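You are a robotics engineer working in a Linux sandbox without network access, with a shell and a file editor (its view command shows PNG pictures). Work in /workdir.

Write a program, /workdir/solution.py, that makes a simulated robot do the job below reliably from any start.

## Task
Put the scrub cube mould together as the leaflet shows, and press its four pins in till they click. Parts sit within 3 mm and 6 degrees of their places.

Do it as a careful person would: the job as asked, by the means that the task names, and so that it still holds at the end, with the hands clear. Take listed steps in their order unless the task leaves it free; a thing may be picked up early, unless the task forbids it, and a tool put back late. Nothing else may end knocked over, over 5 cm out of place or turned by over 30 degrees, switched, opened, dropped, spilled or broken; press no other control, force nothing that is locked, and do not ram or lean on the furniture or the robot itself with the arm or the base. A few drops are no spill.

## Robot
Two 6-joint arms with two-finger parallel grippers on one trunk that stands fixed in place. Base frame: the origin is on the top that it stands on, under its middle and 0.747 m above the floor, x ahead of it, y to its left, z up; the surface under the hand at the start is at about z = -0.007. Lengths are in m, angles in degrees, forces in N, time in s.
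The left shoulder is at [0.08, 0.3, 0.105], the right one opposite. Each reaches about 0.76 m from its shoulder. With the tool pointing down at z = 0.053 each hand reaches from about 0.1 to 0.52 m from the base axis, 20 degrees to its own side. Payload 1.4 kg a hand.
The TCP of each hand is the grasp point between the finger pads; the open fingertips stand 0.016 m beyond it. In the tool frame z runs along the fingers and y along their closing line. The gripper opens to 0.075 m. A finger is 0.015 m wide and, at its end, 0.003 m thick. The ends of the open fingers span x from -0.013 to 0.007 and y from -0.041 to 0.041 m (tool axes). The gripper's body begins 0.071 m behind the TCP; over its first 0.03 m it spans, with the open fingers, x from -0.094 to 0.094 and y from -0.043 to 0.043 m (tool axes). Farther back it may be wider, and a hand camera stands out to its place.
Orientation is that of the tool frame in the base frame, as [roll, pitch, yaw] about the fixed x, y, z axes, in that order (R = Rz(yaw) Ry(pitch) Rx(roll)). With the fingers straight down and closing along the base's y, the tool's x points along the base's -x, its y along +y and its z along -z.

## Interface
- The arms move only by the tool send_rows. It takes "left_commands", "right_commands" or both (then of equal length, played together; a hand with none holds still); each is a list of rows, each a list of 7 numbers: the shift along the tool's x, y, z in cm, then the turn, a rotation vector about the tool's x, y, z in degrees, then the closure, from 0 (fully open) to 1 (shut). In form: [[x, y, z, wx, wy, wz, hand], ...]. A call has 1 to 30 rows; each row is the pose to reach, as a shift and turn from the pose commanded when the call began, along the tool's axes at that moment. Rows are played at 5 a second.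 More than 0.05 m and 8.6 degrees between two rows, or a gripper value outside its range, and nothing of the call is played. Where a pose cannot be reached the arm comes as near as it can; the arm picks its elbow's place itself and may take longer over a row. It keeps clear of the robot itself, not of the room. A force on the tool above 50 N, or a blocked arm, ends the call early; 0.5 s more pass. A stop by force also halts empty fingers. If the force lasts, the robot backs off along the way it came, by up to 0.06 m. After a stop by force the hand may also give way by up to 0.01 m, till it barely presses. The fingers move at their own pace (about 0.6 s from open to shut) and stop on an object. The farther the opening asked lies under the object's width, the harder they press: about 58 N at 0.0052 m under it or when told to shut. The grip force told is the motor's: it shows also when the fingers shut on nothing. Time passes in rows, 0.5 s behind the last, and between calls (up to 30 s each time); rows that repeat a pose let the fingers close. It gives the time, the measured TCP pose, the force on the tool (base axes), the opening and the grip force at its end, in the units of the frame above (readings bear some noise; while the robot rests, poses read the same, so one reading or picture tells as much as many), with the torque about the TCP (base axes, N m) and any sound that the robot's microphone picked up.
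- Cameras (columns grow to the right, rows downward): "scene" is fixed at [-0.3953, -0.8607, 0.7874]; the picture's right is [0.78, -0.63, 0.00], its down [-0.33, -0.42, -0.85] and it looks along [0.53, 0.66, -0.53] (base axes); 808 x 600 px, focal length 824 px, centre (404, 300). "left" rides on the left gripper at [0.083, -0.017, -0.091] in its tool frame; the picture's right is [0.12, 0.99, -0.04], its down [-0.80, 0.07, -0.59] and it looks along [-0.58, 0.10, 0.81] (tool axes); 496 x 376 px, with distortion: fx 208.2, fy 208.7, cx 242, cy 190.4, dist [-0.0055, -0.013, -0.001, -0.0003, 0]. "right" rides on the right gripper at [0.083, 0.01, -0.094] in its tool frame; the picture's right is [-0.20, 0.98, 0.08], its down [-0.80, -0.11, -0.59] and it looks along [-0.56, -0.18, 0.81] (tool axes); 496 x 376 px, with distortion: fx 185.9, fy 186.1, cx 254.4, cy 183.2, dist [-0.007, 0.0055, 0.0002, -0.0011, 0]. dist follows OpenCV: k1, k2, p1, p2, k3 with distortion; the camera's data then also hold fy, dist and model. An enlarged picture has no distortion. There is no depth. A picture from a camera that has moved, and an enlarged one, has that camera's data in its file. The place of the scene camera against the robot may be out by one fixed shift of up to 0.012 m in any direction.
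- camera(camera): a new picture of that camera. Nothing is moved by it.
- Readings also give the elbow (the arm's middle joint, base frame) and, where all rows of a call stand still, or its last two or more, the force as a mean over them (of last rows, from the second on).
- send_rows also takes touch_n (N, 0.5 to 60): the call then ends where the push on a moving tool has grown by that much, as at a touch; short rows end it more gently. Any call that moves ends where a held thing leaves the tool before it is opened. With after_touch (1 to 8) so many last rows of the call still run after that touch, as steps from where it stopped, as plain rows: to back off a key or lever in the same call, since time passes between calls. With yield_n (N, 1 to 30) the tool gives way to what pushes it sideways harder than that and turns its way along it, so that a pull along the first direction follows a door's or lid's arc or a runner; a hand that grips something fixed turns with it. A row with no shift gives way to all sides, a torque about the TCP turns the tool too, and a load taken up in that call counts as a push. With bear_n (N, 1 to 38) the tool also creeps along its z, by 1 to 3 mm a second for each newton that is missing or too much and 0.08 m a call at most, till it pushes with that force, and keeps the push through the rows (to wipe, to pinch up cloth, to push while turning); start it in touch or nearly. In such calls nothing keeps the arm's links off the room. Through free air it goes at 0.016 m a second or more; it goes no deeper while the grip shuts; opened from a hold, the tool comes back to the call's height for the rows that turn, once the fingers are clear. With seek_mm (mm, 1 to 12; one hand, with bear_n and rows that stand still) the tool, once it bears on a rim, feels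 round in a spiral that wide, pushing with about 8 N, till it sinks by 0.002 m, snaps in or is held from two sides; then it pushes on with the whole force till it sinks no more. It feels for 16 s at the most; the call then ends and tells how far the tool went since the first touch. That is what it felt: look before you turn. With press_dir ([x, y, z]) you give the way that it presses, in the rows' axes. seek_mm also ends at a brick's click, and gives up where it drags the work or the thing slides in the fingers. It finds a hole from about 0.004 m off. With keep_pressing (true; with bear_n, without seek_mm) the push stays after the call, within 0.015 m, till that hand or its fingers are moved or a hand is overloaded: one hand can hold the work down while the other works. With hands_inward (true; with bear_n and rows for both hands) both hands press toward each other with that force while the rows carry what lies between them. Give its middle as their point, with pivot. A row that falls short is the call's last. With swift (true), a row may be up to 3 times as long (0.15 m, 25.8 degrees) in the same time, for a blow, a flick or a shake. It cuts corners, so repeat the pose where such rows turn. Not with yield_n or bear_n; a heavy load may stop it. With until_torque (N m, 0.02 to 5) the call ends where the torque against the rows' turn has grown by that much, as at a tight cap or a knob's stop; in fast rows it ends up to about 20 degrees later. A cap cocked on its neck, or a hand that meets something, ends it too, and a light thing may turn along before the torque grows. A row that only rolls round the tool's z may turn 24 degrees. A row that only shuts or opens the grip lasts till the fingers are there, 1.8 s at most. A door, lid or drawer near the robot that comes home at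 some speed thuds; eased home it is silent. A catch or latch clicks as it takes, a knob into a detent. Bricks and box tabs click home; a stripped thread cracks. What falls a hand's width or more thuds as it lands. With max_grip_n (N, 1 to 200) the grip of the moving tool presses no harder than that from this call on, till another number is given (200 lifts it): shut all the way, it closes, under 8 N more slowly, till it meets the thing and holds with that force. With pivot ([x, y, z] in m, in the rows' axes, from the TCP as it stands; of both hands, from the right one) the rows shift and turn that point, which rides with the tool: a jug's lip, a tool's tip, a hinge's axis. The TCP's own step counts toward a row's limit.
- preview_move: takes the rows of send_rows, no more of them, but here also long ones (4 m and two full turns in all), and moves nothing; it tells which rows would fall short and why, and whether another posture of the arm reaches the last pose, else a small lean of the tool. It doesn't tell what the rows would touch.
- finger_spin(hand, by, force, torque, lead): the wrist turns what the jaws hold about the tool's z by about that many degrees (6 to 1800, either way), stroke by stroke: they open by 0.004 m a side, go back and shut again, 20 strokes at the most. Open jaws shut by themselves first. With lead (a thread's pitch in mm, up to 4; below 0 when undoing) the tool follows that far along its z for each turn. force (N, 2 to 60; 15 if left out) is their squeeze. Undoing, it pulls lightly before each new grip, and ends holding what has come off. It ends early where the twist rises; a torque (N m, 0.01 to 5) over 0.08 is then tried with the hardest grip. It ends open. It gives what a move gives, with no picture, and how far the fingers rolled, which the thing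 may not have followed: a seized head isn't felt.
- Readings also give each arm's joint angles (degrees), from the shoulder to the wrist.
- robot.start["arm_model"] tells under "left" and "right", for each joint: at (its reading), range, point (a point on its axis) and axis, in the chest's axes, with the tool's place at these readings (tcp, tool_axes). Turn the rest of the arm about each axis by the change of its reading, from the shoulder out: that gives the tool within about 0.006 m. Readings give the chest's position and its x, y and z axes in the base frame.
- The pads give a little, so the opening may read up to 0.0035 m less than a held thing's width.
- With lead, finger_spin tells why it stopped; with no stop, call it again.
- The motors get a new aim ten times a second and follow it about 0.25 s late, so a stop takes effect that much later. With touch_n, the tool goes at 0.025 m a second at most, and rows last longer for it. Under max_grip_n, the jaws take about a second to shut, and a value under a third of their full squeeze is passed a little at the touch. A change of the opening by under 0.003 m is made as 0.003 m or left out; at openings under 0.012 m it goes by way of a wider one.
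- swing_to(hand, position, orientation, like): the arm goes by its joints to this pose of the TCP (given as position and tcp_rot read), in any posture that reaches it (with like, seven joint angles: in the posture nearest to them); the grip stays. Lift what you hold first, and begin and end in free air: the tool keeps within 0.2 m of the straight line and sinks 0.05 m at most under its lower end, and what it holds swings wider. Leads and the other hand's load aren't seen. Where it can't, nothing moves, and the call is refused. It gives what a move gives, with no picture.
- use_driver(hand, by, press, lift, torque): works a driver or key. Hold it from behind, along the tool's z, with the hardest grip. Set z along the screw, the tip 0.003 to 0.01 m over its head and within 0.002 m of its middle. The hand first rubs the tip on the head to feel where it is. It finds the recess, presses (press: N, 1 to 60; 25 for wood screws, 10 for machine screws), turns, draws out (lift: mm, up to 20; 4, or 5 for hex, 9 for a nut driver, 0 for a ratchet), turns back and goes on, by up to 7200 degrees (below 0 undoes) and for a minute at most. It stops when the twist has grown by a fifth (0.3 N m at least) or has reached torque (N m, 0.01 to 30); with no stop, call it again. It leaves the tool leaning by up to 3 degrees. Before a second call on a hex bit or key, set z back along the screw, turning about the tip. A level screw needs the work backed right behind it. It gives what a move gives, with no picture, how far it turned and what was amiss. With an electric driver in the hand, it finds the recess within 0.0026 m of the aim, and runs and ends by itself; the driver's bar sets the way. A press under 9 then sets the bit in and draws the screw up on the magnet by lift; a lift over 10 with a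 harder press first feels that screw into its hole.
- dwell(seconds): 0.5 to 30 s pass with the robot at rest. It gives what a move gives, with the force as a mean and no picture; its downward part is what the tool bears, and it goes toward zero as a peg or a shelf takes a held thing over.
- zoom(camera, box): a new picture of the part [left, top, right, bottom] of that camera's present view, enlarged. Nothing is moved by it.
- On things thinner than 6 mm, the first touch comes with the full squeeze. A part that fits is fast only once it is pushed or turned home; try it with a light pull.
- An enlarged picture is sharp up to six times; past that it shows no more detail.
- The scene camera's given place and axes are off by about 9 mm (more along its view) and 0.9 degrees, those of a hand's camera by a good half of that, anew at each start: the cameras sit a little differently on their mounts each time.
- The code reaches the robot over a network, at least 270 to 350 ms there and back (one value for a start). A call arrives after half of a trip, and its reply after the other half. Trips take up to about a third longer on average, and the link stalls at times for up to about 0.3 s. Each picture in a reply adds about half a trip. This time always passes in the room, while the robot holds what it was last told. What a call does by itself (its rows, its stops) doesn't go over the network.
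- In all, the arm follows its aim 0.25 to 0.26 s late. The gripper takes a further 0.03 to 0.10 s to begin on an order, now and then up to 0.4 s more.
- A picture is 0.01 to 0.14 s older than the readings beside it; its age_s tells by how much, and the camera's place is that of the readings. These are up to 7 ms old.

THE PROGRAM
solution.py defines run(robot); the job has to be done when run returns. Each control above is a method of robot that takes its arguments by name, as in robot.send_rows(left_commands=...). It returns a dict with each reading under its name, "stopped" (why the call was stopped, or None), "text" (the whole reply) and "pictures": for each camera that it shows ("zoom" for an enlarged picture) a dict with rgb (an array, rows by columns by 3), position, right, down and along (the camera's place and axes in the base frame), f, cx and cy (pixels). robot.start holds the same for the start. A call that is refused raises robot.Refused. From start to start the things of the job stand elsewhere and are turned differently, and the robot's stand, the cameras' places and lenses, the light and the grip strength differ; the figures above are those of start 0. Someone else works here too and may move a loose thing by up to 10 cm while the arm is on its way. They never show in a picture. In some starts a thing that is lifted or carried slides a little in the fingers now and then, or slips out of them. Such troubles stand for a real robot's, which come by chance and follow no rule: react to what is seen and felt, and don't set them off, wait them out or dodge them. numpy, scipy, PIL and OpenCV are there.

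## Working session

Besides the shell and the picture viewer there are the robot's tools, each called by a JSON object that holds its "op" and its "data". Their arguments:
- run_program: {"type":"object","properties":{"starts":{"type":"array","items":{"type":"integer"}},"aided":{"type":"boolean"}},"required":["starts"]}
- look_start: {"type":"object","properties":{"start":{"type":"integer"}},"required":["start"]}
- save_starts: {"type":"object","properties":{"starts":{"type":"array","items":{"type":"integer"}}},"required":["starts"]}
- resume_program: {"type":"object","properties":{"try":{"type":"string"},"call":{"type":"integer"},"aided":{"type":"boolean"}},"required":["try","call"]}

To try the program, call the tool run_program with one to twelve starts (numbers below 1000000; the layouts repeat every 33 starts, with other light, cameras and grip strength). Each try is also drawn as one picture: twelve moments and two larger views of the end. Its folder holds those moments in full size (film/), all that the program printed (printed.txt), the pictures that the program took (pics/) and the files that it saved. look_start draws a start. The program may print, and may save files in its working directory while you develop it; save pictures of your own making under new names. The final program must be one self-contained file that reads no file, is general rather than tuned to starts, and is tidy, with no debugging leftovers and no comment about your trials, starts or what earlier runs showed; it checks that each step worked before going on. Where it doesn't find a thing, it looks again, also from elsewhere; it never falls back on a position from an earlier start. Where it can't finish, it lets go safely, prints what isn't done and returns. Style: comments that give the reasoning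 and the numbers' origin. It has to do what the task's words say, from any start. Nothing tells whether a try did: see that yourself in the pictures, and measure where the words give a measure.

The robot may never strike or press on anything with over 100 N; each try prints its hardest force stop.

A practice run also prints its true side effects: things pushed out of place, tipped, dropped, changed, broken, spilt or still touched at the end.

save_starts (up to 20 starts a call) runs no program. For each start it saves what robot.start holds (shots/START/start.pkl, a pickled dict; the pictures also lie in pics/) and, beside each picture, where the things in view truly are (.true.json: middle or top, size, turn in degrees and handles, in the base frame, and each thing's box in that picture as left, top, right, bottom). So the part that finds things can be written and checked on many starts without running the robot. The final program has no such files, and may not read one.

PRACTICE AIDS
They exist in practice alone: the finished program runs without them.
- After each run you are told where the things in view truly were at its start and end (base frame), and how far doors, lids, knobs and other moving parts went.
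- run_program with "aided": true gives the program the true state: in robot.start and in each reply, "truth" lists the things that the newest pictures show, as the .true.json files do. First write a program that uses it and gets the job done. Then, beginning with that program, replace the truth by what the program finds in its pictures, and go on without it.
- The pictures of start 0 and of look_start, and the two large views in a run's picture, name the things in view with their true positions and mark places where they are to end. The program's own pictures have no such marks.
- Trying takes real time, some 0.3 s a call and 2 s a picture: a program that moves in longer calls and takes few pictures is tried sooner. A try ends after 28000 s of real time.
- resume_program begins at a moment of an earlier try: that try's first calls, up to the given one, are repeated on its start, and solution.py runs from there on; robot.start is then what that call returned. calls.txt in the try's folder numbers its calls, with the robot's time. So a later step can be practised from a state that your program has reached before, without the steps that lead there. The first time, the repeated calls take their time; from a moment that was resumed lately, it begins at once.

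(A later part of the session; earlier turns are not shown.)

```bash
cd /workdir && wc -l src/*.py && cat src/a_kin.py src/b_shapes.py
```

```text
    92 src/a_kin.py
   184 src/b_shapes.py
   224 src/c_vision.py
   237 src/d_arm.py
   125 src/e_room.py
   255 src/f_find.py
   290 src/g_bench.py
   117 src/h_plan.py
   326 src/i_hands.py
   332 src/j_job.py
    47 src/z_log.py
  2229 total
"""Put the scrub cube mould together and press its four pins home.

The fits are closer than the arms' readings are true, so the hand cameras do the measuring. Edge models of the
parts are fitted to the pictures: first the base's, from several sides, which tells how each arm errs; then each
part's before it is gripped; then the held part's and the mould's in one picture, to steer the one into the other.
Lengths are in m and angles in radians unless MM or DEG stands beside them. Poses are 4 x 4 matrices.
"""
import contextlib
import copy
import itertools
import math
from typing import NamedTuple

import cv2
import numpy as np
from numpy.linalg import inv
from scipy.optimize import least_squares
from scipy.spatial.transform import Rotation

MM, DEG = 0.001, math.pi / 180
X, Y, Z = 0, 1, 2


class Setback(Exception):
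    """A step has not worked; it may on another attempt."""


# ---------------------------------------------------------------- poses

def norm(v):
    return np.sqrt(np.einsum("...i,...i", v, v))


def unit(v):
    return np.asarray(v, float) / np.expand_dims(norm(v) + 1e-12, -1)


def frame(axes=np.eye(3), origin=(0, 0, 0)):
    pose = np.zeros(np.broadcast_shapes(np.shape(axes)[:-2], np.shape(origin)[:-1]) + (4, 4))
    pose[..., :3, :3], pose[..., :3, 3], pose[..., 3, 3] = axes, origin, 1
    return pose


def shift(x=0.0, y=0.0, z=0.0):
    return frame(origin=np.stack(np.broadcast_arrays(x, y, z), -1))


def turn(axis, angle):
    pose = frame(origin=np.zeros(np.shape(angle) + (3,)))
    i, j = (axis + 1) % 3, (axis + 2) % 3
    pose[..., i, i] = pose[..., j, j] = np.cos(angle)
    pose[..., j, i], pose[..., i, j] = np.sin(angle), -np.sin(angle)
    return pose


def motion(x):
    """The pose given by a shift and a rotation vector; twist is the reverse."""
    return frame(cv2.Rodrigues(np.array(x[3:6], float))[0], x[:3])


def twist(pose):
    return np.concatenate([pose[..., :3, 3], Rotation.from_matrix(pose[..., :3, :3]).as_rotvec()], -1)


def nudged(pose, x):
    """The pose shifted along the room's axes and turned about them, round its own origin; gap is the reverse."""
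    return frame(motion(x)[:3, :3] @ pose[:3, :3], pose[:3, 3] + x[:3])


def gap(pose, goal):
    return twist(frame(goal[:3, :3] @ pose[:3, :3].T, goal[:3, 3] - pose[:3, 3]))


def straight(pose, goal, length, angle):
    """Poses on the straight way to the goal, no farther apart than this."""
    way = gap(pose, goal)
    count = math.ceil(max(norm(way[:3]) / length, norm(way[3:]) / angle) + 1e-6)
    return np.array([nudged(pose, way * k / count) for k in range(1, count + 1)])


def apply(pose, points):
    moved = np.asarray(points, float) @ np.swapaxes(pose[..., :3, :3], -1, -2)
    return moved + (pose[:3, 3] if pose.ndim == 2 else pose[..., None, :3, 3])


def grid(*values):
    """Every combination of the values, one array for each argument."""
    return np.array(list(itertools.product(*values)), float).T


def yaw_of(pose):
    return math.atan2(pose[Y, X], pose[X, X])


# ---------------------------------------------------------------- the kit

# Sizes in mm of a kit of scale 1, measured on enlarged pictures; a kit's own scale is found at run time.
# Base: origin in the middle of its top, x along the grooves. Plate: origin in the middle of its foot, x along it.
BASE_HALF = (108.4, 105.4)
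BASE_HEIGHT = 18.0
GROOVE_DEPTH = 10.0
CHAMFER = 1.1
GROOVES = [(-63.3, 10.7), (-20.1, 4.7), (20.1, 4.7), (63.3, 10.7)]  # middle, width
GROOVE_HALF_LENGTH = 99.0
HOLE = (83.4, 88.4)
HOLE_RADIUS = 4.4
NOTCH_DEPTH = 18.3
LEAD_IN = (1.6, 4.0)
UP_NOTCHES = [(-83.4, 11.4), (-40.2, 5.4), (0.0, 5.4), (40.2, 5.4), (83.4, 11.4)]
DOWN_NOTCHES = [(-63.3, 11.2), (-20.1, 5.2), (20.1, 5.2), (63.3, 11.2)]
EAR = (101.4, 10.0, 10.0)  # outer end, half width, height
# Pin: origin in the middle of its head, z toward the head's top. Profiles are given as (radius, z).
HEAD_RADIUS, HEAD_HALF, SHAFT_RADIUS, PIN_TIP = 9.03, 15.6, 4.0, -35.6
PIN_HEAD = [(7.7, -HEAD_HALF), (HEAD_RADIUS, -13.8), (HEAD_RADIUS, 12.4), (7.1, HEAD_HALF)]
PIN_SHAFT = [(2.5, PIN_TIP), (SHAFT_RADIUS, -32.6), (SHAFT_RADIUS, -HEAD_HALF)]
PIN_PROUD = 10.0  # how far above its place a pin rests before it is pressed
TRAY = (116.5, 118.5, 5.0, 10.0)  # half length, half width, heights of the floor and the rim
LEFT, RIGHT = 1, -1  # the long plates and the pins come on the left tray, the cross parts on the right one
TRAY_SLOTS = {LEFT: (-40.0, 3.0, 46.0, 89.0), RIGHT: (-90.0, -47.0, -4.0, 40.0, 88.5)}
RACK = (-88.0, 96.0, 11.0, 29.0)  # middle, half length, half width, top
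RACK_HOLES = (-75.0, -25.0, 25.0, 75.0)
# In the leaflet's order: colour, half length, thickness, height, whether the notches open upward, whether it has ears.
PLATES = {"side wall": ("purple", 98.4, 10.0, 46.2, True, False), "long divider": ("green", 98.4, 4.0, 46.2, True, False),
          "end wall": ("blue", 75.3, 10.0, 36.2, False, True), "cross divider": ("yellow", 75.3, 4.0, 36.2, False, False)}


class Shape:
    """Points along a part's edges, each with the two faces that meet there; boxes that fill it; hulls that hold it."""

    def __init__(self, name, colour, scale):
        self.name, self.colour, self.unit = name, colour, scale * MM
        self.rows, self.boxes, self.hulls = [], [], []

    def edge(self, a, b, n1, n2, convex=True, spacing=2.5):
        a, b, n1, n2 = (np.array(v, float) for v in (a, b, n1, n2))
        n1, n2, along = unit(n1), unit(n2), unit(b - a)
        sign = -1.0 if convex else 1.0
        into1, into2 = sign * unit(n2 - n1 * (n1 @ n2)), sign * unit(n1 - n2 * (n1 @ n2))
        count = max(1, round(norm(b - a) / spacing))
        for k in range(count):
            self.rows.append([(a + (b - a) * (k + 0.5) / count) * self.unit, along, n1, n2, into1, into2])

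    def prism(self, outline, half):
        """A plate with this anticlockwise x-z outline, from y = -half to half."""
        outline = np.array(outline, float)
        steps = np.roll(outline, -1, 0) - outline
        normals = [(dz, 0, -dx) for dx, dz in steps]
        for i, (x, z) in enumerate(outline):
            x2, z2 = outline[i] + steps[i]
            for side in (-1, 1):
                self.edge((x, side * half, z), (x2, side * half, z2), normals[i], (0, side, 0))
            convex = steps[i - 1][0] * steps[i][1] > steps[i - 1][1] * steps[i][0]
            self.edge((x, 0.7 - half, z), (x, half - 0.7, z), normals[i - 1], normals[i], convex, 1.0)

    def mouth(self, corners, top, spacing=2.5):
        """A chamfered opening in a top face; corners run anticlockwise round its bore."""
        for a, b in zip(corners, np.roll(corners, -1, 0)):
            inward = unit([a[1] - b[1], b[0] - a[0], 0])
            slope = inward + (0, 0, 1)
            self.edge((*a, top - CHAMFER), (*b, top - CHAMFER), slope, inward, True, spacing)
            self.edge((*a, top) - CHAMFER * inward, (*b, top) - CHAMFER * inward, (0, 0, 1), slope, True, spacing)

    def hole(self, x, y, top):
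        turn = np.linspace(0, 2 * np.pi, 20, endpoint=False)
        self.mouth(np.c_[x + HOLE_RADIUS * np.cos(turn), y + HOLE_RADIUS * np.sin(turn)], top)

    def finish(self):
        self.points, self.along, self.n1, self.n2, self.into1, self.into2 = np.reshape(self.rows, (-1, 6, 3)).swapaxes(0, 1)
        self.boxes, self.hulls = (np.reshape(boxes, (-1, 2, 3)) * self.unit for boxes in (self.boxes, self.hulls))
        return self


def base_shape(scale):
    shape = Shape("base", "white", scale)
    a, b = BASE_HALF
    for side in (-1, 1):
        shape.edge((-a, side * b, 0), (a, side * b, 0), (0, 0, 1), (0, side, 0))
        shape.edge((side * a, -b, 0), (side * a, b, 0), (0, 0, 1), (side, 0, 0))
        for other in (-1, 1):
            shape.hole(side * HOLE[0], other * HOLE[1], 0)
    for y, width in GROOVES:
        shape.mouth(np.array([(-1, -1), (1, -1), (1, 1), (-1, 1)]) * (GROOVE_HALF_LENGTH, width / 2) + (0, y), 0, 3.5)
    shape.boxes.append([(-a, -b, -BASE_HEIGHT), (a, b, -CHAMFER)])
    shape.hulls.append([(-a, -b, -BASE_HEIGHT), (a, b, 0)])
    return shape.finish()


def plate_shape(name, scale):
    colour, half_length, thickness, height, notches_up, ears = PLATES[name]
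    shape = Shape(name, colour, scale)
    half = thickness / 2
    outline, left = [(-half_length, 0)], -half_length
    boxes = [(-half_length, half_length, NOTCH_DEPTH, height)]
    for x, width in UP_NOTCHES if notches_up else DOWN_NOTCHES:
        a, b = x - width / 2, x + width / 2
        outline += [(a - LEAD_IN[0], 0), (a, LEAD_IN[1]), (a, NOTCH_DEPTH), (b, NOTCH_DEPTH), (b, LEAD_IN[1]), (b + LEAD_IN[0], 0)]
        boxes += [(left, a, LEAD_IN[1], NOTCH_DEPTH + 1), (left + LEAD_IN[0], a - LEAD_IN[0], 0, NOTCH_DEPTH)]
        left = b
    boxes += [(left, half_length, LEAD_IN[1], NOTCH_DEPTH + 1), (left + LEAD_IN[0], half_length, 0, NOTCH_DEPTH)]
    outline += [(half_length, 0), (half_length, height), (-half_length, height)]
    if notches_up:
        outline = [(x, height - z) for x, z in outline[::-1]]
        boxes = [(a, b, height - top, height - foot) for a, b, foot, top in boxes]
    shape.prism(outline, half)
    shape.boxes = [[(a, -half, foot), (b, half, top)] for a, b, foot, top in boxes]
    shape.hulls.append([(-half_length, -half, 0), (half_length, half, height)])
    if ears:
        for a, b in ((-EAR[0], -half_length), (half_length, EAR[0])):
            shape.prism([(a, 0), (b, 0), (b, EAR[2]), (a, EAR[2])], EAR[1])
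            shape.hole(math.copysign(HOLE[1], a), 0, EAR[2])
            shape.boxes.append([(a, -EAR[1], 0), (b, EAR[1], EAR[2] - CHAMFER)])
            shape.hulls.append([(a, -EAR[1], 0), (b, EAR[1], EAR[2])])
    shape.half_length, shape.thickness, shape.height = np.array([half_length, thickness, height]) * shape.unit
    return shape.finish()


def pin_shape(scale):
    shape = Shape("pin", "red", scale)
    for profile in (PIN_HEAD, PIN_SHAFT):
        rim = [(r, 0, z) for r, z in profile]
        normals = [(0, 0, -1), *[(dz, 0, -dr) for dr, dz in np.diff(profile, axis=0)], (0, 0, 1)]
        for angle in np.arange(0, 360, 10) * DEG:
            here, following = (apply(turn(Z, angle + step * DEG), rim) for step in (0, 10))
            before, after = (apply(turn(Z, angle + step * DEG), normals) for step in (-5, 5))
            for i in range(len(rim) - (profile is PIN_SHAFT)):
                shape.edge(here[i], following[i], after[i], after[i + 1], spacing=0.7)
            for i in range(1, len(rim)):
                shape.edge(here[i - 1], here[i], before[i], after[i], spacing=0.7)
    shape.boxes += [[(-x, -y, -14), (x, y, 12.4)] for x, y in ((6.2, 6.2), (8, 3.5), (3.5, 8))]
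    shape.hulls += [[(-r, -r, foot), (r, r, HEAD_HALF)] for r, foot in ((8.5, -HEAD_HALF), (SHAFT_RADIUS, PIN_TIP))]
    shape.thickness = 2 * HEAD_RADIUS * shape.unit
    return shape.finish()


def tray_shape(scale, side):
    """A tray with its rim, the plates' holders and, on the left, the pins' rack; x runs along the plates."""
    shape = Shape("tray", "grey", scale)
    a, b, floor, rim = TRAY
    for sign, (z, up) in itertools.product((-1, 1), ((0, -1), (rim, 1))):
        shape.edge((10 - a, sign * b, z), (a - 10, sign * b, z), (0, 0, up), (0, sign, 0))
        shape.edge((sign * a, 10 - b, z), (sign * a, b - 10, z), (0, 0, up), (sign, 0, 0))
    if side == LEFT:
        shape.boxes.append([(-RACK[1], RACK[0] - RACK[2], 0), (RACK[1], RACK[0] + RACK[2], RACK[3])])
    shape.hulls = [*shape.boxes, [(-a, -b, 0), (a, b, floor)], [(-a, -b, 0), (a, 4 - b, rim)], [(-a, b - 4, 0), (a, b, rim)],
                   [(-a, -b, 0), (4 - a, b, rim)], [(a - 4, -b, 0), (a, b, rim)]]
    shape.hulls += [[(x - 7, y - 8, 0), (x + 7, y + 8, 18)] for x in (-42, 42) for y in TRAY_SLOTS[side]]
    return shape.finish()


def fingertips_shape(width):
    """The ends of the two fingers as their own camera sees them, in the tool's frame."""
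    shape = Shape("fingertips", "black", 1.0)
    for side in (-1, 1):
        y = side * width / 2 / MM
        shape.edge((7, y + side * 3.2, 14.5), (7, y + side * 6.8, -6), (1, 0, 0), (0, side, 0.15), spacing=1.5)
        shape.edge((7, y + side, 16), (7, y + side * 2, 16), (1, 0, 0), (0, 0, 1), spacing=0.2)
        shape.edge((5, y, 15.5), (-3, y, 15.5), (0, -side, 0), (0, 0, 1), spacing=1.0)
        shape.edge((-6.3, y, 13), (-21.7, y, -6), (0, -side, 0), (-1, 0, 1), spacing=1.7)
    return shape.finish()


def hand_shape():
    """Boxes round a hand and its wrist, in the tool's frame, with 10 mm to spare for the arms' disagreement."""
    shape = Shape("hand", None, 1.0)
    shape.boxes = shape.hulls = [[(-35, -40, -12), (17, 40, 26)], [(-65, -48, -35), (17, 48, -12)],
                                 [(-102, -60, -130), (21, 60, -35)], [(-10, -55, -300), (116, 55, -60)]]
    return shape.finish()


class Part(NamedTuple):
    shape: Shape
    pose: np.ndarray


def hulls_of(parts):
    return [(part.pose, low, high) for part in parts for low, high in part.shape.hulls]
```

```bash
cd /workdir && cat src/d_arm.py src/e_room.py
```

```text
# ---------------------------------------------------------------- the arms

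# From arm_model, with the upper arm upright, the forearm level and the tool down: for each joint the step from the
# joint before, its axis, and its reading in that posture. The seven readings include one of a joint that isn't there.
JOINTS = [0, 1, 3, 4, 5, 6]
SHOULDER_REACH, UPPER_ARM, FOREARM, WRIST_DROP = 0.02, 0.264, (0.245, 0.060), 0.074
LINKS = [(shift(), Z), (shift(x=SHOULDER_REACH), Y), (shift(z=UPPER_ARM), Y), (shift(FOREARM[0], 0, FOREARM[1]), Y),
         (shift(z=-WRIST_DROP), X), (shift(), Z)]
UPRIGHT = np.array([0, 0, 90, 90, 90, 0]) * DEG
WRIST_TO_TOOL = shift(-0.044, 0, -0.1663) @ turn(Y, math.pi)
FULL_OPENING = 0.075
FINGERTIP = 0.016
TIPS = (0, 0, FINGERTIP)
# The links' weights (link, centre, kg) are estimates; how far each joint sags beyond its reading for each N m of
# their torque was fitted to hand-camera pictures of the base.
WEIGHTS = [(1, (0, 0, 0.132), 1.2), (2, (0.122, 0, 0.03), 0.9), (3, (0.04, 0, -0.074), 0.45), (4, (0, 0, -0.035), 0.35),
           (5, (0, 0, -0.086), 0.6)]
SAG = np.array([0, 0.08, 0.08, 0.38, 0.8, 0]) * DEG
STIFFNESS = np.array([80, 80, 80, 10, 10, 10])  # N m for each radian that a joint lags its command, measured by pressing


class Arm:
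    """One arm. Poses given to it and told by it are true ones, as far as its calibration knows."""

    def __init__(self, robot, hand):
        self.robot, self.hand = robot, hand
        start, side = robot.start, 1 if hand == "left" else -1
        model = start["arm_model"][hand]
        self.senses = np.array([-side, 1, 1, 1, side, side])
        self.limits = np.array(model["range"])[JOINTS] * DEG
        self.shoulder = shift(model["point"][0][X], model["point"][0][Y], start["chest position"][Z])
        self.joint_errors, self.mount_error, self.foot_error = np.zeros(6), np.eye(4), np.eye(4)
        self.calibrated, self.gains = False, np.ones(3)
        self.opening, self.held, self.hold = FULL_OPENING, None, None  # hold: the held part's pose in the tool
        self.command, self.anchored, self.heard_click = None, False, False
        self.failures = []  # the tool's poses at which work on the present part has failed
        self.read(start)
        self.lens = self.full_view = Picture(start["pictures"][hand])
        self.told_mount = inv(self.reading) @ self.lens.pose

    def links(self, joints):
        """The frames of the six links and of the tool."""
        angles, frames = (joints - UPRIGHT) * self.senses, [self.shoulder]
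        for i, (step, axis) in enumerate(LINKS):
            frames.append(frames[-1] @ step @ turn(axis, angles[..., i]))
        return frames[1:] + [frames[-1] @ WRIST_TO_TOOL]

    def pose_at(self, joints):
        return self.links(joints)[-1]

    def joints_for(self, pose):
        """The one posture, elbow up, that the joints' ranges may allow; NaN where the arm is too short."""
        wrist = inv(self.shoulder) @ pose @ inv(WRIST_TO_TOOL)
        heading = np.arctan2(wrist[..., Y, 3], wrist[..., X, 3])
        w = turn(Z, -heading) @ wrist
        pitch, roll = np.arctan2(w[..., 0, 2], w[..., 2, 2]), -np.arcsin(np.clip(w[..., 1, 2], -1, 1))
        spin = np.arctan2(w[..., 1, 0], w[..., 1, 1])
        out, up = w[..., X, 3] - SHOULDER_REACH + WRIST_DROP * np.sin(pitch), w[..., Z, 3] + WRIST_DROP * np.cos(pitch)
        span = np.hypot(out, up)
        cosine = (UPPER_ARM ** 2 + span ** 2 - norm(FOREARM) ** 2) / (2 * UPPER_ARM * span)
        upper = np.arctan2(out, up) - np.where(np.abs(cosine) < 1, np.arccos(np.clip(cosine, -1, 1)), np.nan)
        fore = math.atan2(FOREARM[1], FOREARM[0]) - np.arctan2(up - UPPER_ARM * np.cos(upper), out - UPPER_ARM * np.sin(upper))
        return np.stack([heading, upper, fore - upper, pitch - fore, roll, spin], -1) * self.senses + UPRIGHT

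    def slack(self, joints):
        """How far a true posture is from the nearest end of a joint's range."""
        read = joints - self.joint_errors
        return np.nan_to_num(np.minimum(read - self.limits[:, 0], self.limits[:, 1] - read).min(-1), nan=-1.0)

    def torques(self, joints, loads):
        """The torques about the joints from forces on the links, each given as (link, point in it, force)."""
        links, torques = self.links(joints), np.zeros(6)
        origins = np.array([link[:3, 3] for link in links[:6]])
        axes = np.array([link[:3, axis] for link, (_, axis) in zip(links, LINKS)]) * self.senses[:, None]
        for link, point, force in loads:
            torques += (np.cross(apply(links[link], point) - origins, force) * axes).sum(1) * (np.arange(6) <= link)
        return torques

    def sag(self, joints):
        return SAG * self.torques(joints, [(link, centre, (0, 0, -9.81 * mass)) for link, centre, mass in WEIGHTS])

    @property
    def joints(self):
        read = self.joints_for(self.reading)
        return read + self.joint_errors + self.sag(read)

    @property
    def pose(self):
        return self.pose_at(self.joints)

    @property
    def mount(self):
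        return self.told_mount @ self.mount_error

    def reading_for(self, joints):
        read = joints - self.joint_errors
        return self.pose_at(read - self.sag(read))

    def read(self, reply):
        axes = Rotation.from_euler("xyz", reply[self.hand + "_tcp_rot"], degrees=True).as_matrix()
        self.reading = self.foot_error @ frame(axes, reply[self.hand + "_position"])
        self.width, self.force = reply[self.hand + "_gripper_width"], np.array(reply[self.hand + "_force"])
        self.heard_click |= any(word in str(reply.get("heard")) for word in ("click", "snap"))
        self.reply = reply

    def anchor(self):
        """Rows count from the commanded pose, which isn't told, at the start or after a stop; this sets it."""
        self.command, self.anchored, told = self.reading, False, inv(self.foot_error) @ self.reading
        angles = Rotation.from_matrix(told[:3, :3]).as_euler("xyz", degrees=True)
        # Close to the robot itself this is refused; the reading has to do till the arm is in the open again.
        with contextlib.suppress(self.robot.Refused):
            self.read(self.robot.swing_to(hand=self.hand, position=told[:3, 3].tolist(), orientation=angles.tolist()))
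            self.anchored = True

    def restand(self, change):
        """Take it that the whole arm stands this much elsewhere on the table."""
        self.foot_error, self.shoulder, self.reading, self.command = (
            change @ pose for pose in (self.foot_error, self.shoulder, self.reading, self.command))

    def play(self, commands, **options):
        """Send these commanded poses as rows."""
        if self.command is None:
            self.anchor()
        # A way that begins where the tool is may begin more than a row's length from where it was told to be.
        commands = [*straight(self.command, commands[0], 0.04, 8 * DEG), *commands[1:]]
        # Twenty rows turn by less than half a turn, so their rotation vectors don't wrap round.
        for first in range(0, len(commands), 20):
            part = np.array(commands[first:first + 20])
            steps = twist(inv(self.command) @ part)
            rows = np.c_[steps[:, :3] * 100, steps[:, 3:] / DEG, np.full(len(part), 1 - self.opening / FULL_OPENING)]
            self.read(self.robot.send_rows(**{self.hand + "_commands": rows.tolist()}, **options))
            self.command = part[-1]
            if self.reply["stopped"] or "out of reach" in self.reply["text"]:
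                dbg("STOP", self.reply["stopped"], [l for l in self.reply["text"].split("\n") if not l.startswith(("left_", "right_", "chest", "time"))])
                self.command = None
                raise Setback(f"the {self.hand} arm was stopped: {self.reply['stopped'] or 'out of reach'}")

    def steps(self, start, end, length=0.03, angle=7 * DEG):
        """Postures on the joints' straight way, with the tool moving no farther than this between them."""
        poses = self.pose_at(np.linspace(start, end, 11))
        moves = twist(inv(poses[:-1]) @ poses[1:])
        count = math.ceil(10 * max(norm(moves[:, :3]).max() / length, norm(moves[:, 3:]).max() / angle) + 1e-6)
        return np.linspace(start, end, count + 1)[1:]

    def follow(self, postures):
        way = np.concatenate([self.steps(a, b) for a, b in zip([self.joints] + postures, postures)])
        self.play([self.reading_for(joints) for joints in (*way, way[-1], way[-1])])
        # After a long turn the wrist may still be on its way.
        for _ in range(3):
            if norm(gap(self.reading, self.command)[3:]) > 1.7 * DEG:
                self.play([self.command] * 2)
        if not self.anchored:
            self.anchor()

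    def slide(self, goal, step=0.01):
        """Go straight to a nearby pose."""
        postures = self.joints_for(straight(self.pose, goal, step, 5 * DEG))
        if self.slack(postures).min() < 0:
            raise Setback(f"the {self.hand} arm doesn't reach")
        self.play([self.reading_for(joints) for joints in postures])

    def nudge(self, goal):
        """Make up for the millimetres by which friction keeps the tool from its command."""
        # Correcting it all, or the least tilt, would only make the sticking joints hunt.
        way = gap(self.pose, goal)
        way[3:5] *= np.abs(way[3:5]) > 0.6 * DEG
        self.play([nudged(self.command, 0.8 * way)])

    def sink(self, goal, beyond, up=(0, 0, 1)):
        """Lower the command slowly to this far under the goal's height, keeping the side steps that nudges have added."""
        depth = self.command[Z, 3] - self.reading[Z, 3] + self.pose[Z, 3] - goal[Z, 3] + beyond
        self.play(straight(self.command, shift(*np.multiply(up, -depth / up[Z])) @ self.command, 0.003, DEG))

    def push(self, command, forces, point=TIPS):
        """Command the soft joints so far beyond this pose that this point of the tool presses down with each force in turn."""
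        joints = self.joints_for(command)
        lead = self.torques(joints, [(6, point, (0, 0, -1))]) / STIFFNESS
        self.play(self.pose_at(np.clip(joints + np.outer(forces, lead), *(self.limits + (DEG, -DEG)).T)))

    def relax(self):
        """Stop pressing on anything."""
        self.play(straight(self.command, self.reading, 0.012, 4 * DEG))

    def tips_under(self, force):
        """Where the fingertips are while they press down with this force, under which the joints give unread."""
        return apply(self.pose_at(self.joints + SAG * self.torques(self.joints, [(6, TIPS, (0, 0, force))])), TIPS)

    def set_opening(self, opening, **options):
        if self.command is None:
            self.anchor()
        self.opening = opening
        self.play([self.command] * 3, **options)

    def would_see(self, joints, points):
        """Which of the points the camera shows well in each posture."""
        in_camera = apply(inv(self.pose_at(joints) @ self.mount), points)
        return self.full_view.shows(self.full_view.pixels(in_camera), 12) & (norm(in_camera) < SIGHT)

    def look(self, around=None):
        """A picture without distortion; enlarged to show little more than these points, if any are given."""
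        size = self.lens.size
        low, high = np.zeros(2), size
        if around is not None:
            uv = self.lens.pixels(apply(inv(self.pose @ self.mount), around))
            part = size * np.clip(((np.ptp(uv, axis=0) + 30) / size).max(), 1 / 5, 1)
            low = np.clip((uv.min(0) + uv.max(0) - part) / 2, 0, size - part)
            high = low + part
        reply = self.robot.zoom(camera=self.hand, box=[int(v) for v in (*low, *high)])
        picture = Picture(reply["pictures"]["zoom"], self.gains)
        self.reading = self.foot_error @ picture.pose @ inv(self.told_mount)
        picture.pose = self.pose @ self.mount
        for piece in gripper_pieces(self.width):
            if around is not None and self.held is not None:
                # Of what lies between the fingers, only their fronts hide anything.
                picture.hide(apply(inv(self.mount), piece[piece[:, X] > 0]), 0.5 * MM)
            else:
                picture.hide(apply(inv(self.mount), piece), 1.5 * MM if self.calibrated else 6 * MM)
        if around is None:
            self.full_view = picture
        keep("pic", pose=picture.pose, gains=self.gains, mount=self.mount, width=self.width, hand=self.hand, hidden=np.packbits(picture.hidden))
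        return picture


def finger_section(z):
    """A finger at this z of the tool, measured on pictures (mm): its front, its back and its thickness."""
    return 7.0, np.interp(z, (-63, -52, -10, 16), (-88, -88, -27, -4)), np.interp(z, (-63, -53, -11, 16), (24, 24, 7.7, 3))


def gripper_pieces(width):
    """The corners of convex pieces that make up what the hand's camera sees of its gripper."""
    pieces = [grid((-92, 11), (-50, 50), (-88, -58)).T * MM]
    for side, ends in itertools.product((-1, 1), ((16, -11), (-11, -53, -63))):
        pieces.append(np.array([(x, side * (width / 2 / MM + y), z) for z in ends for x in finger_section(z)[:2]
                                for y in (0, finger_section(z)[2] + 1)]) * MM)
    return pieces


# ---------------------------------------------------------------- keeping clear

FAR = 0.03  # clearances beyond this aren't told apart
SLACK = 2 * DEG  # kept from the joints' ends, for corrections
# Spheres round the arm's links (link, x, y, z, radius), from pictures of the robot and from where preview_move has
# the hand meet the arm. The first five make up the upper arm.
LINK_SPHERES = [(1, 0, 0, 0, 0.045), *[(1, 0, 0, z, 0.033) for z in (0.05, 0.1, 0.15, 0.2)], (2, 0.17, 0, 0.06, 0.04),
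                (3, 0, 0, 0, 0.048), (3, 0.068, 0, -0.074, 0.042), (4, 0, 0, 0, 0.04), (5, 0, 0, -0.055, 0.036)]
FOOT = ((-0.04, -0.11, -0.2), (0.04, 0.11, -0.04))  # an arm's foot, about its shoulder
TURRET = ((-0.055, -0.055, -0.2), (0.055, 0.055, 0.06))  # what turns on the foot
BOOM = ((-0.055, -0.065, -0.04), (0.055, 0.065, 0.3))  # what the other arm is kept out of round an upper arm
# Boxes (pose, low corner, high corner) that hold the room's fittings however the robot stands: the post between the
# arms, the higher table on the left, whatever is behind the robot, and the leaflet with the things beside it.
FIXTURES = [(shift(), (-0.3, -0.055, -0.1), (0.055, 0.055, 1.0)), (shift(), (-1, 0.53, -0.1), (0.16, 1, 0.17)),
            (shift(), (-1, -1, -0.1), (-0.22, 1, 1.0)), (shift(x=0.47) @ turn(Y, 25 * DEG), (0, -1, -0.1), (0.5, 1, 0.6))]


def gripper_spheres(arm, width):
    """Spheres (x, y, z, radius) that fill the fingers, the gripper's body and the camera, in the tool's frame."""
    spheres = [(x, y, -77, 17) for x in (-78, -54, -30, -6) for y in (-28, 0, 28)]
    for side, z in itertools.product((-1, 1), (15, 12, 9, 6, 3, 0, -4, -8, -13, -19, -27, -37, -50)):
        front, back, thickness = finger_section(z)
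        r = thickness / 2
        spheres += [(x, side * (width / 2 / MM + r), z, r)
                    for x in np.linspace(back + r, front - r, 1 + math.ceil((front - back - 2 * r) / max(4.5, 2.5 * r)))]
    camera = arm.mount[:3, 3] / MM
    spheres += [(*(camera - 8 * arm.mount[:3, Z]), 23), (50, camera[Y] / 2, -112, 18), (15, 0, -112, 18)]
    spheres = np.array(spheres) * MM
    # The fingertips are steered to their place; the rest is the less sure the farther it lies, by the tool's tilt of 2 degrees.
    spheres[:, 3] += 0.04 * norm(spheres[:, :3] - TIPS)
    return spheres


def arm_spheres(arm, joints, width, load=np.zeros((0, 4))):
    """Centres (posture, sphere, xyz) and radii of the spheres round the arm and its load, the arm's own first."""
    links, at_tool = arm.links(joints), np.r_[gripper_spheres(arm, width), load]
    centres = [apply(links[sphere[0]], [sphere[1:4]]) for sphere in LINK_SPHERES] + [apply(links[-1], at_tool[:, :3])]
    return np.concatenate(centres, 1), np.r_[[sphere[4] for sphere in LINK_SPHERES], at_tool[:, 3]]


def rooms_round(centres, radii, boxes):
    """For each box and each row of spheres, the least distance between them."""
    radii = np.broadcast_to(radii, centres.shape[:-1])
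    lows, highs = (np.moveaxis(centres, -1, 0) + side * (radii + FAR) for side in (-1, 1))
    lowest, highest, rooms = np.stack(lows.min(-1), -1), np.stack(highs.max(-1), -1), []
    for pose, low, high in boxes:
        # To save time, only what comes near the box is measured.
        corners = apply(pose, grid(*zip(low, high)).T)
        rows = np.all((lowest < corners.max(0)) & (highest > corners.min(0)), -1)
        near = np.nonzero(rows[..., None] & (lows[Z] < corners[:, Z].max()))
        local = apply(inv(pose), centres[near])
        beyond = np.maximum(low - local, local - high)
        rooms.append(np.full(rows.shape, FAR))
        np.minimum.at(rooms[-1], near[:-1], norm(np.maximum(beyond, 0)) + np.minimum(np.max([*beyond.T], 0), 0) - radii[near])
    return rooms


def room_for_hand(arm, poses, width, boxes):
    spheres = gripper_spheres(arm, width)
    return np.min(rooms_round(apply(poses, spheres[:, :3]), spheres[:, 3], boxes), 0)


def clearances(arm, joints, width, boxes, load=np.zeros((0, 4))):
    """For each posture, how near the arm, from its forearm on, and its load come to each piece of the upper arm and each box."""
    rooms = []
    # The robot refuses a posture in which the arm would meet itself by its readings, whatever the truth.
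    for posture, margin in ((joints - arm.joint_errors, 3 * MM), (joints, 0)):
        centres, radii = arm_spheres(arm, posture, width, load)
        rooms += [(norm(centres[:, 5:] - centres[:, k, None]) - radii[5:]).min(1) - radii[k] - margin for k in range(5)]
    return np.transpose(rooms + rooms_round(centres[:, 5:], radii[5:], boxes))


def load_of(arm):
    return np.zeros((0, 4)) if arm.held is None else np.pad(apply(arm.hold, arm.held.points[::4]), ((0, 0), (0, 1)))


def route(arm, goal, boxes):
    """The corners of a clear way to the goal posture: the straight one, else the shortest of many detours."""
    if arm.slack(goal) < 0:
        raise Setback(f"the {arm.hand} arm doesn't reach")
    start, load = arm.joints, load_of(arm)
    ends = clearances(arm, np.array([start, goal]), arm.width, boxes, load)
    random = np.random.default_rng(0)
    ways = [[goal]]
    for size in np.linspace(4, 45, 400) * DEG:
        aside = size * random.normal(size=6) * (0.5, 1, 1, 1, 0.5, 0.5)
        first, last = np.sort(random.uniform(-0.3, 1.3, 2)).clip(0, 1)
        corners = [start + share * (goal - start) + aside for share in (first, last)]
        ways.append([*np.clip(corners, *(arm.limits + (SLACK, -SLACK)).T + arm.joint_errors), goal])
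    for wanted, growth in ((0.02, 0.2), (0.008, 0.05)):
        for way in ways:
            postures = np.concatenate([arm.steps(a, b, 0.008, 3 * DEG) for a, b in zip([start] + way, way)])
            # From whatever is nearer than wanted at an end of the way, the arm has to draw away as it goes.
            gone = 0.008 * growth * np.arange(len(postures))[:, None]
            needed = np.minimum(wanted, np.minimum(ends[0] + gone, ends[1] + gone[::-1]) - 2 * MM)
            if all(np.all(clearances(arm, postures[part], arm.width, boxes, load) > needed[part])
                   for part in (slice(0, None, 5), slice(None))):
                return way
    raise Setback(f"no clear way for the {arm.hand} arm")


def pointing_down(heading, lean=0.0, roll=0.0):
    """The tool's axes with its camera's side toward the heading; a lean swings the fingertips to that side."""
    return turn(Z, heading) @ turn(X, math.pi + roll) @ turn(Y, lean)


def viewpoints(arm, target, distances, boxes):
    """Clear postures that show the target, and the sight line from each."""
    heading, lean, roll, distance = grid(np.arange(0, 360, 15) * DEG, np.arange(-20, 51, 14) * DEG,
                                         np.arange(-28, 29, 14) * DEG, distances)
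    postures, sights = np.zeros((0, 6)), np.zeros((0, 3))
    # In the tool's frame: beyond the fingertips is best; near the arm's own foot, beside or between them must do.
    for k, sight in enumerate(unit([(-0.27, 0, 1), (-0.47, 0, 1), (-0.5, 0.5, 1), (-0.5, -0.5, 1), (-1.0, 0, 1)])):
        if k >= 2 and len(postures) >= 20:
            break
        poses = shift(*target) @ pointing_down(heading, lean, roll) @ frame(origin=-arm.mount[:3, 3] - np.outer(distance, sight))
        joints, lines = arm.joints_for(poses), poses[:, :3, :3] @ sight
        good = np.flatnonzero((arm.slack(joints) > 2 * SLACK) & (lines[:, Z] < -0.7))
        good = good[clearances(arm, joints[good], arm.width, boxes, load_of(arm)).min(1) > 0.02]
        postures, sights = np.r_[postures, joints[good]], np.r_[sights, lines[good]]
    if not len(postures):
        raise Setback(f"the {arm.hand} camera can't be brought to look there")
    return postures, sights
```

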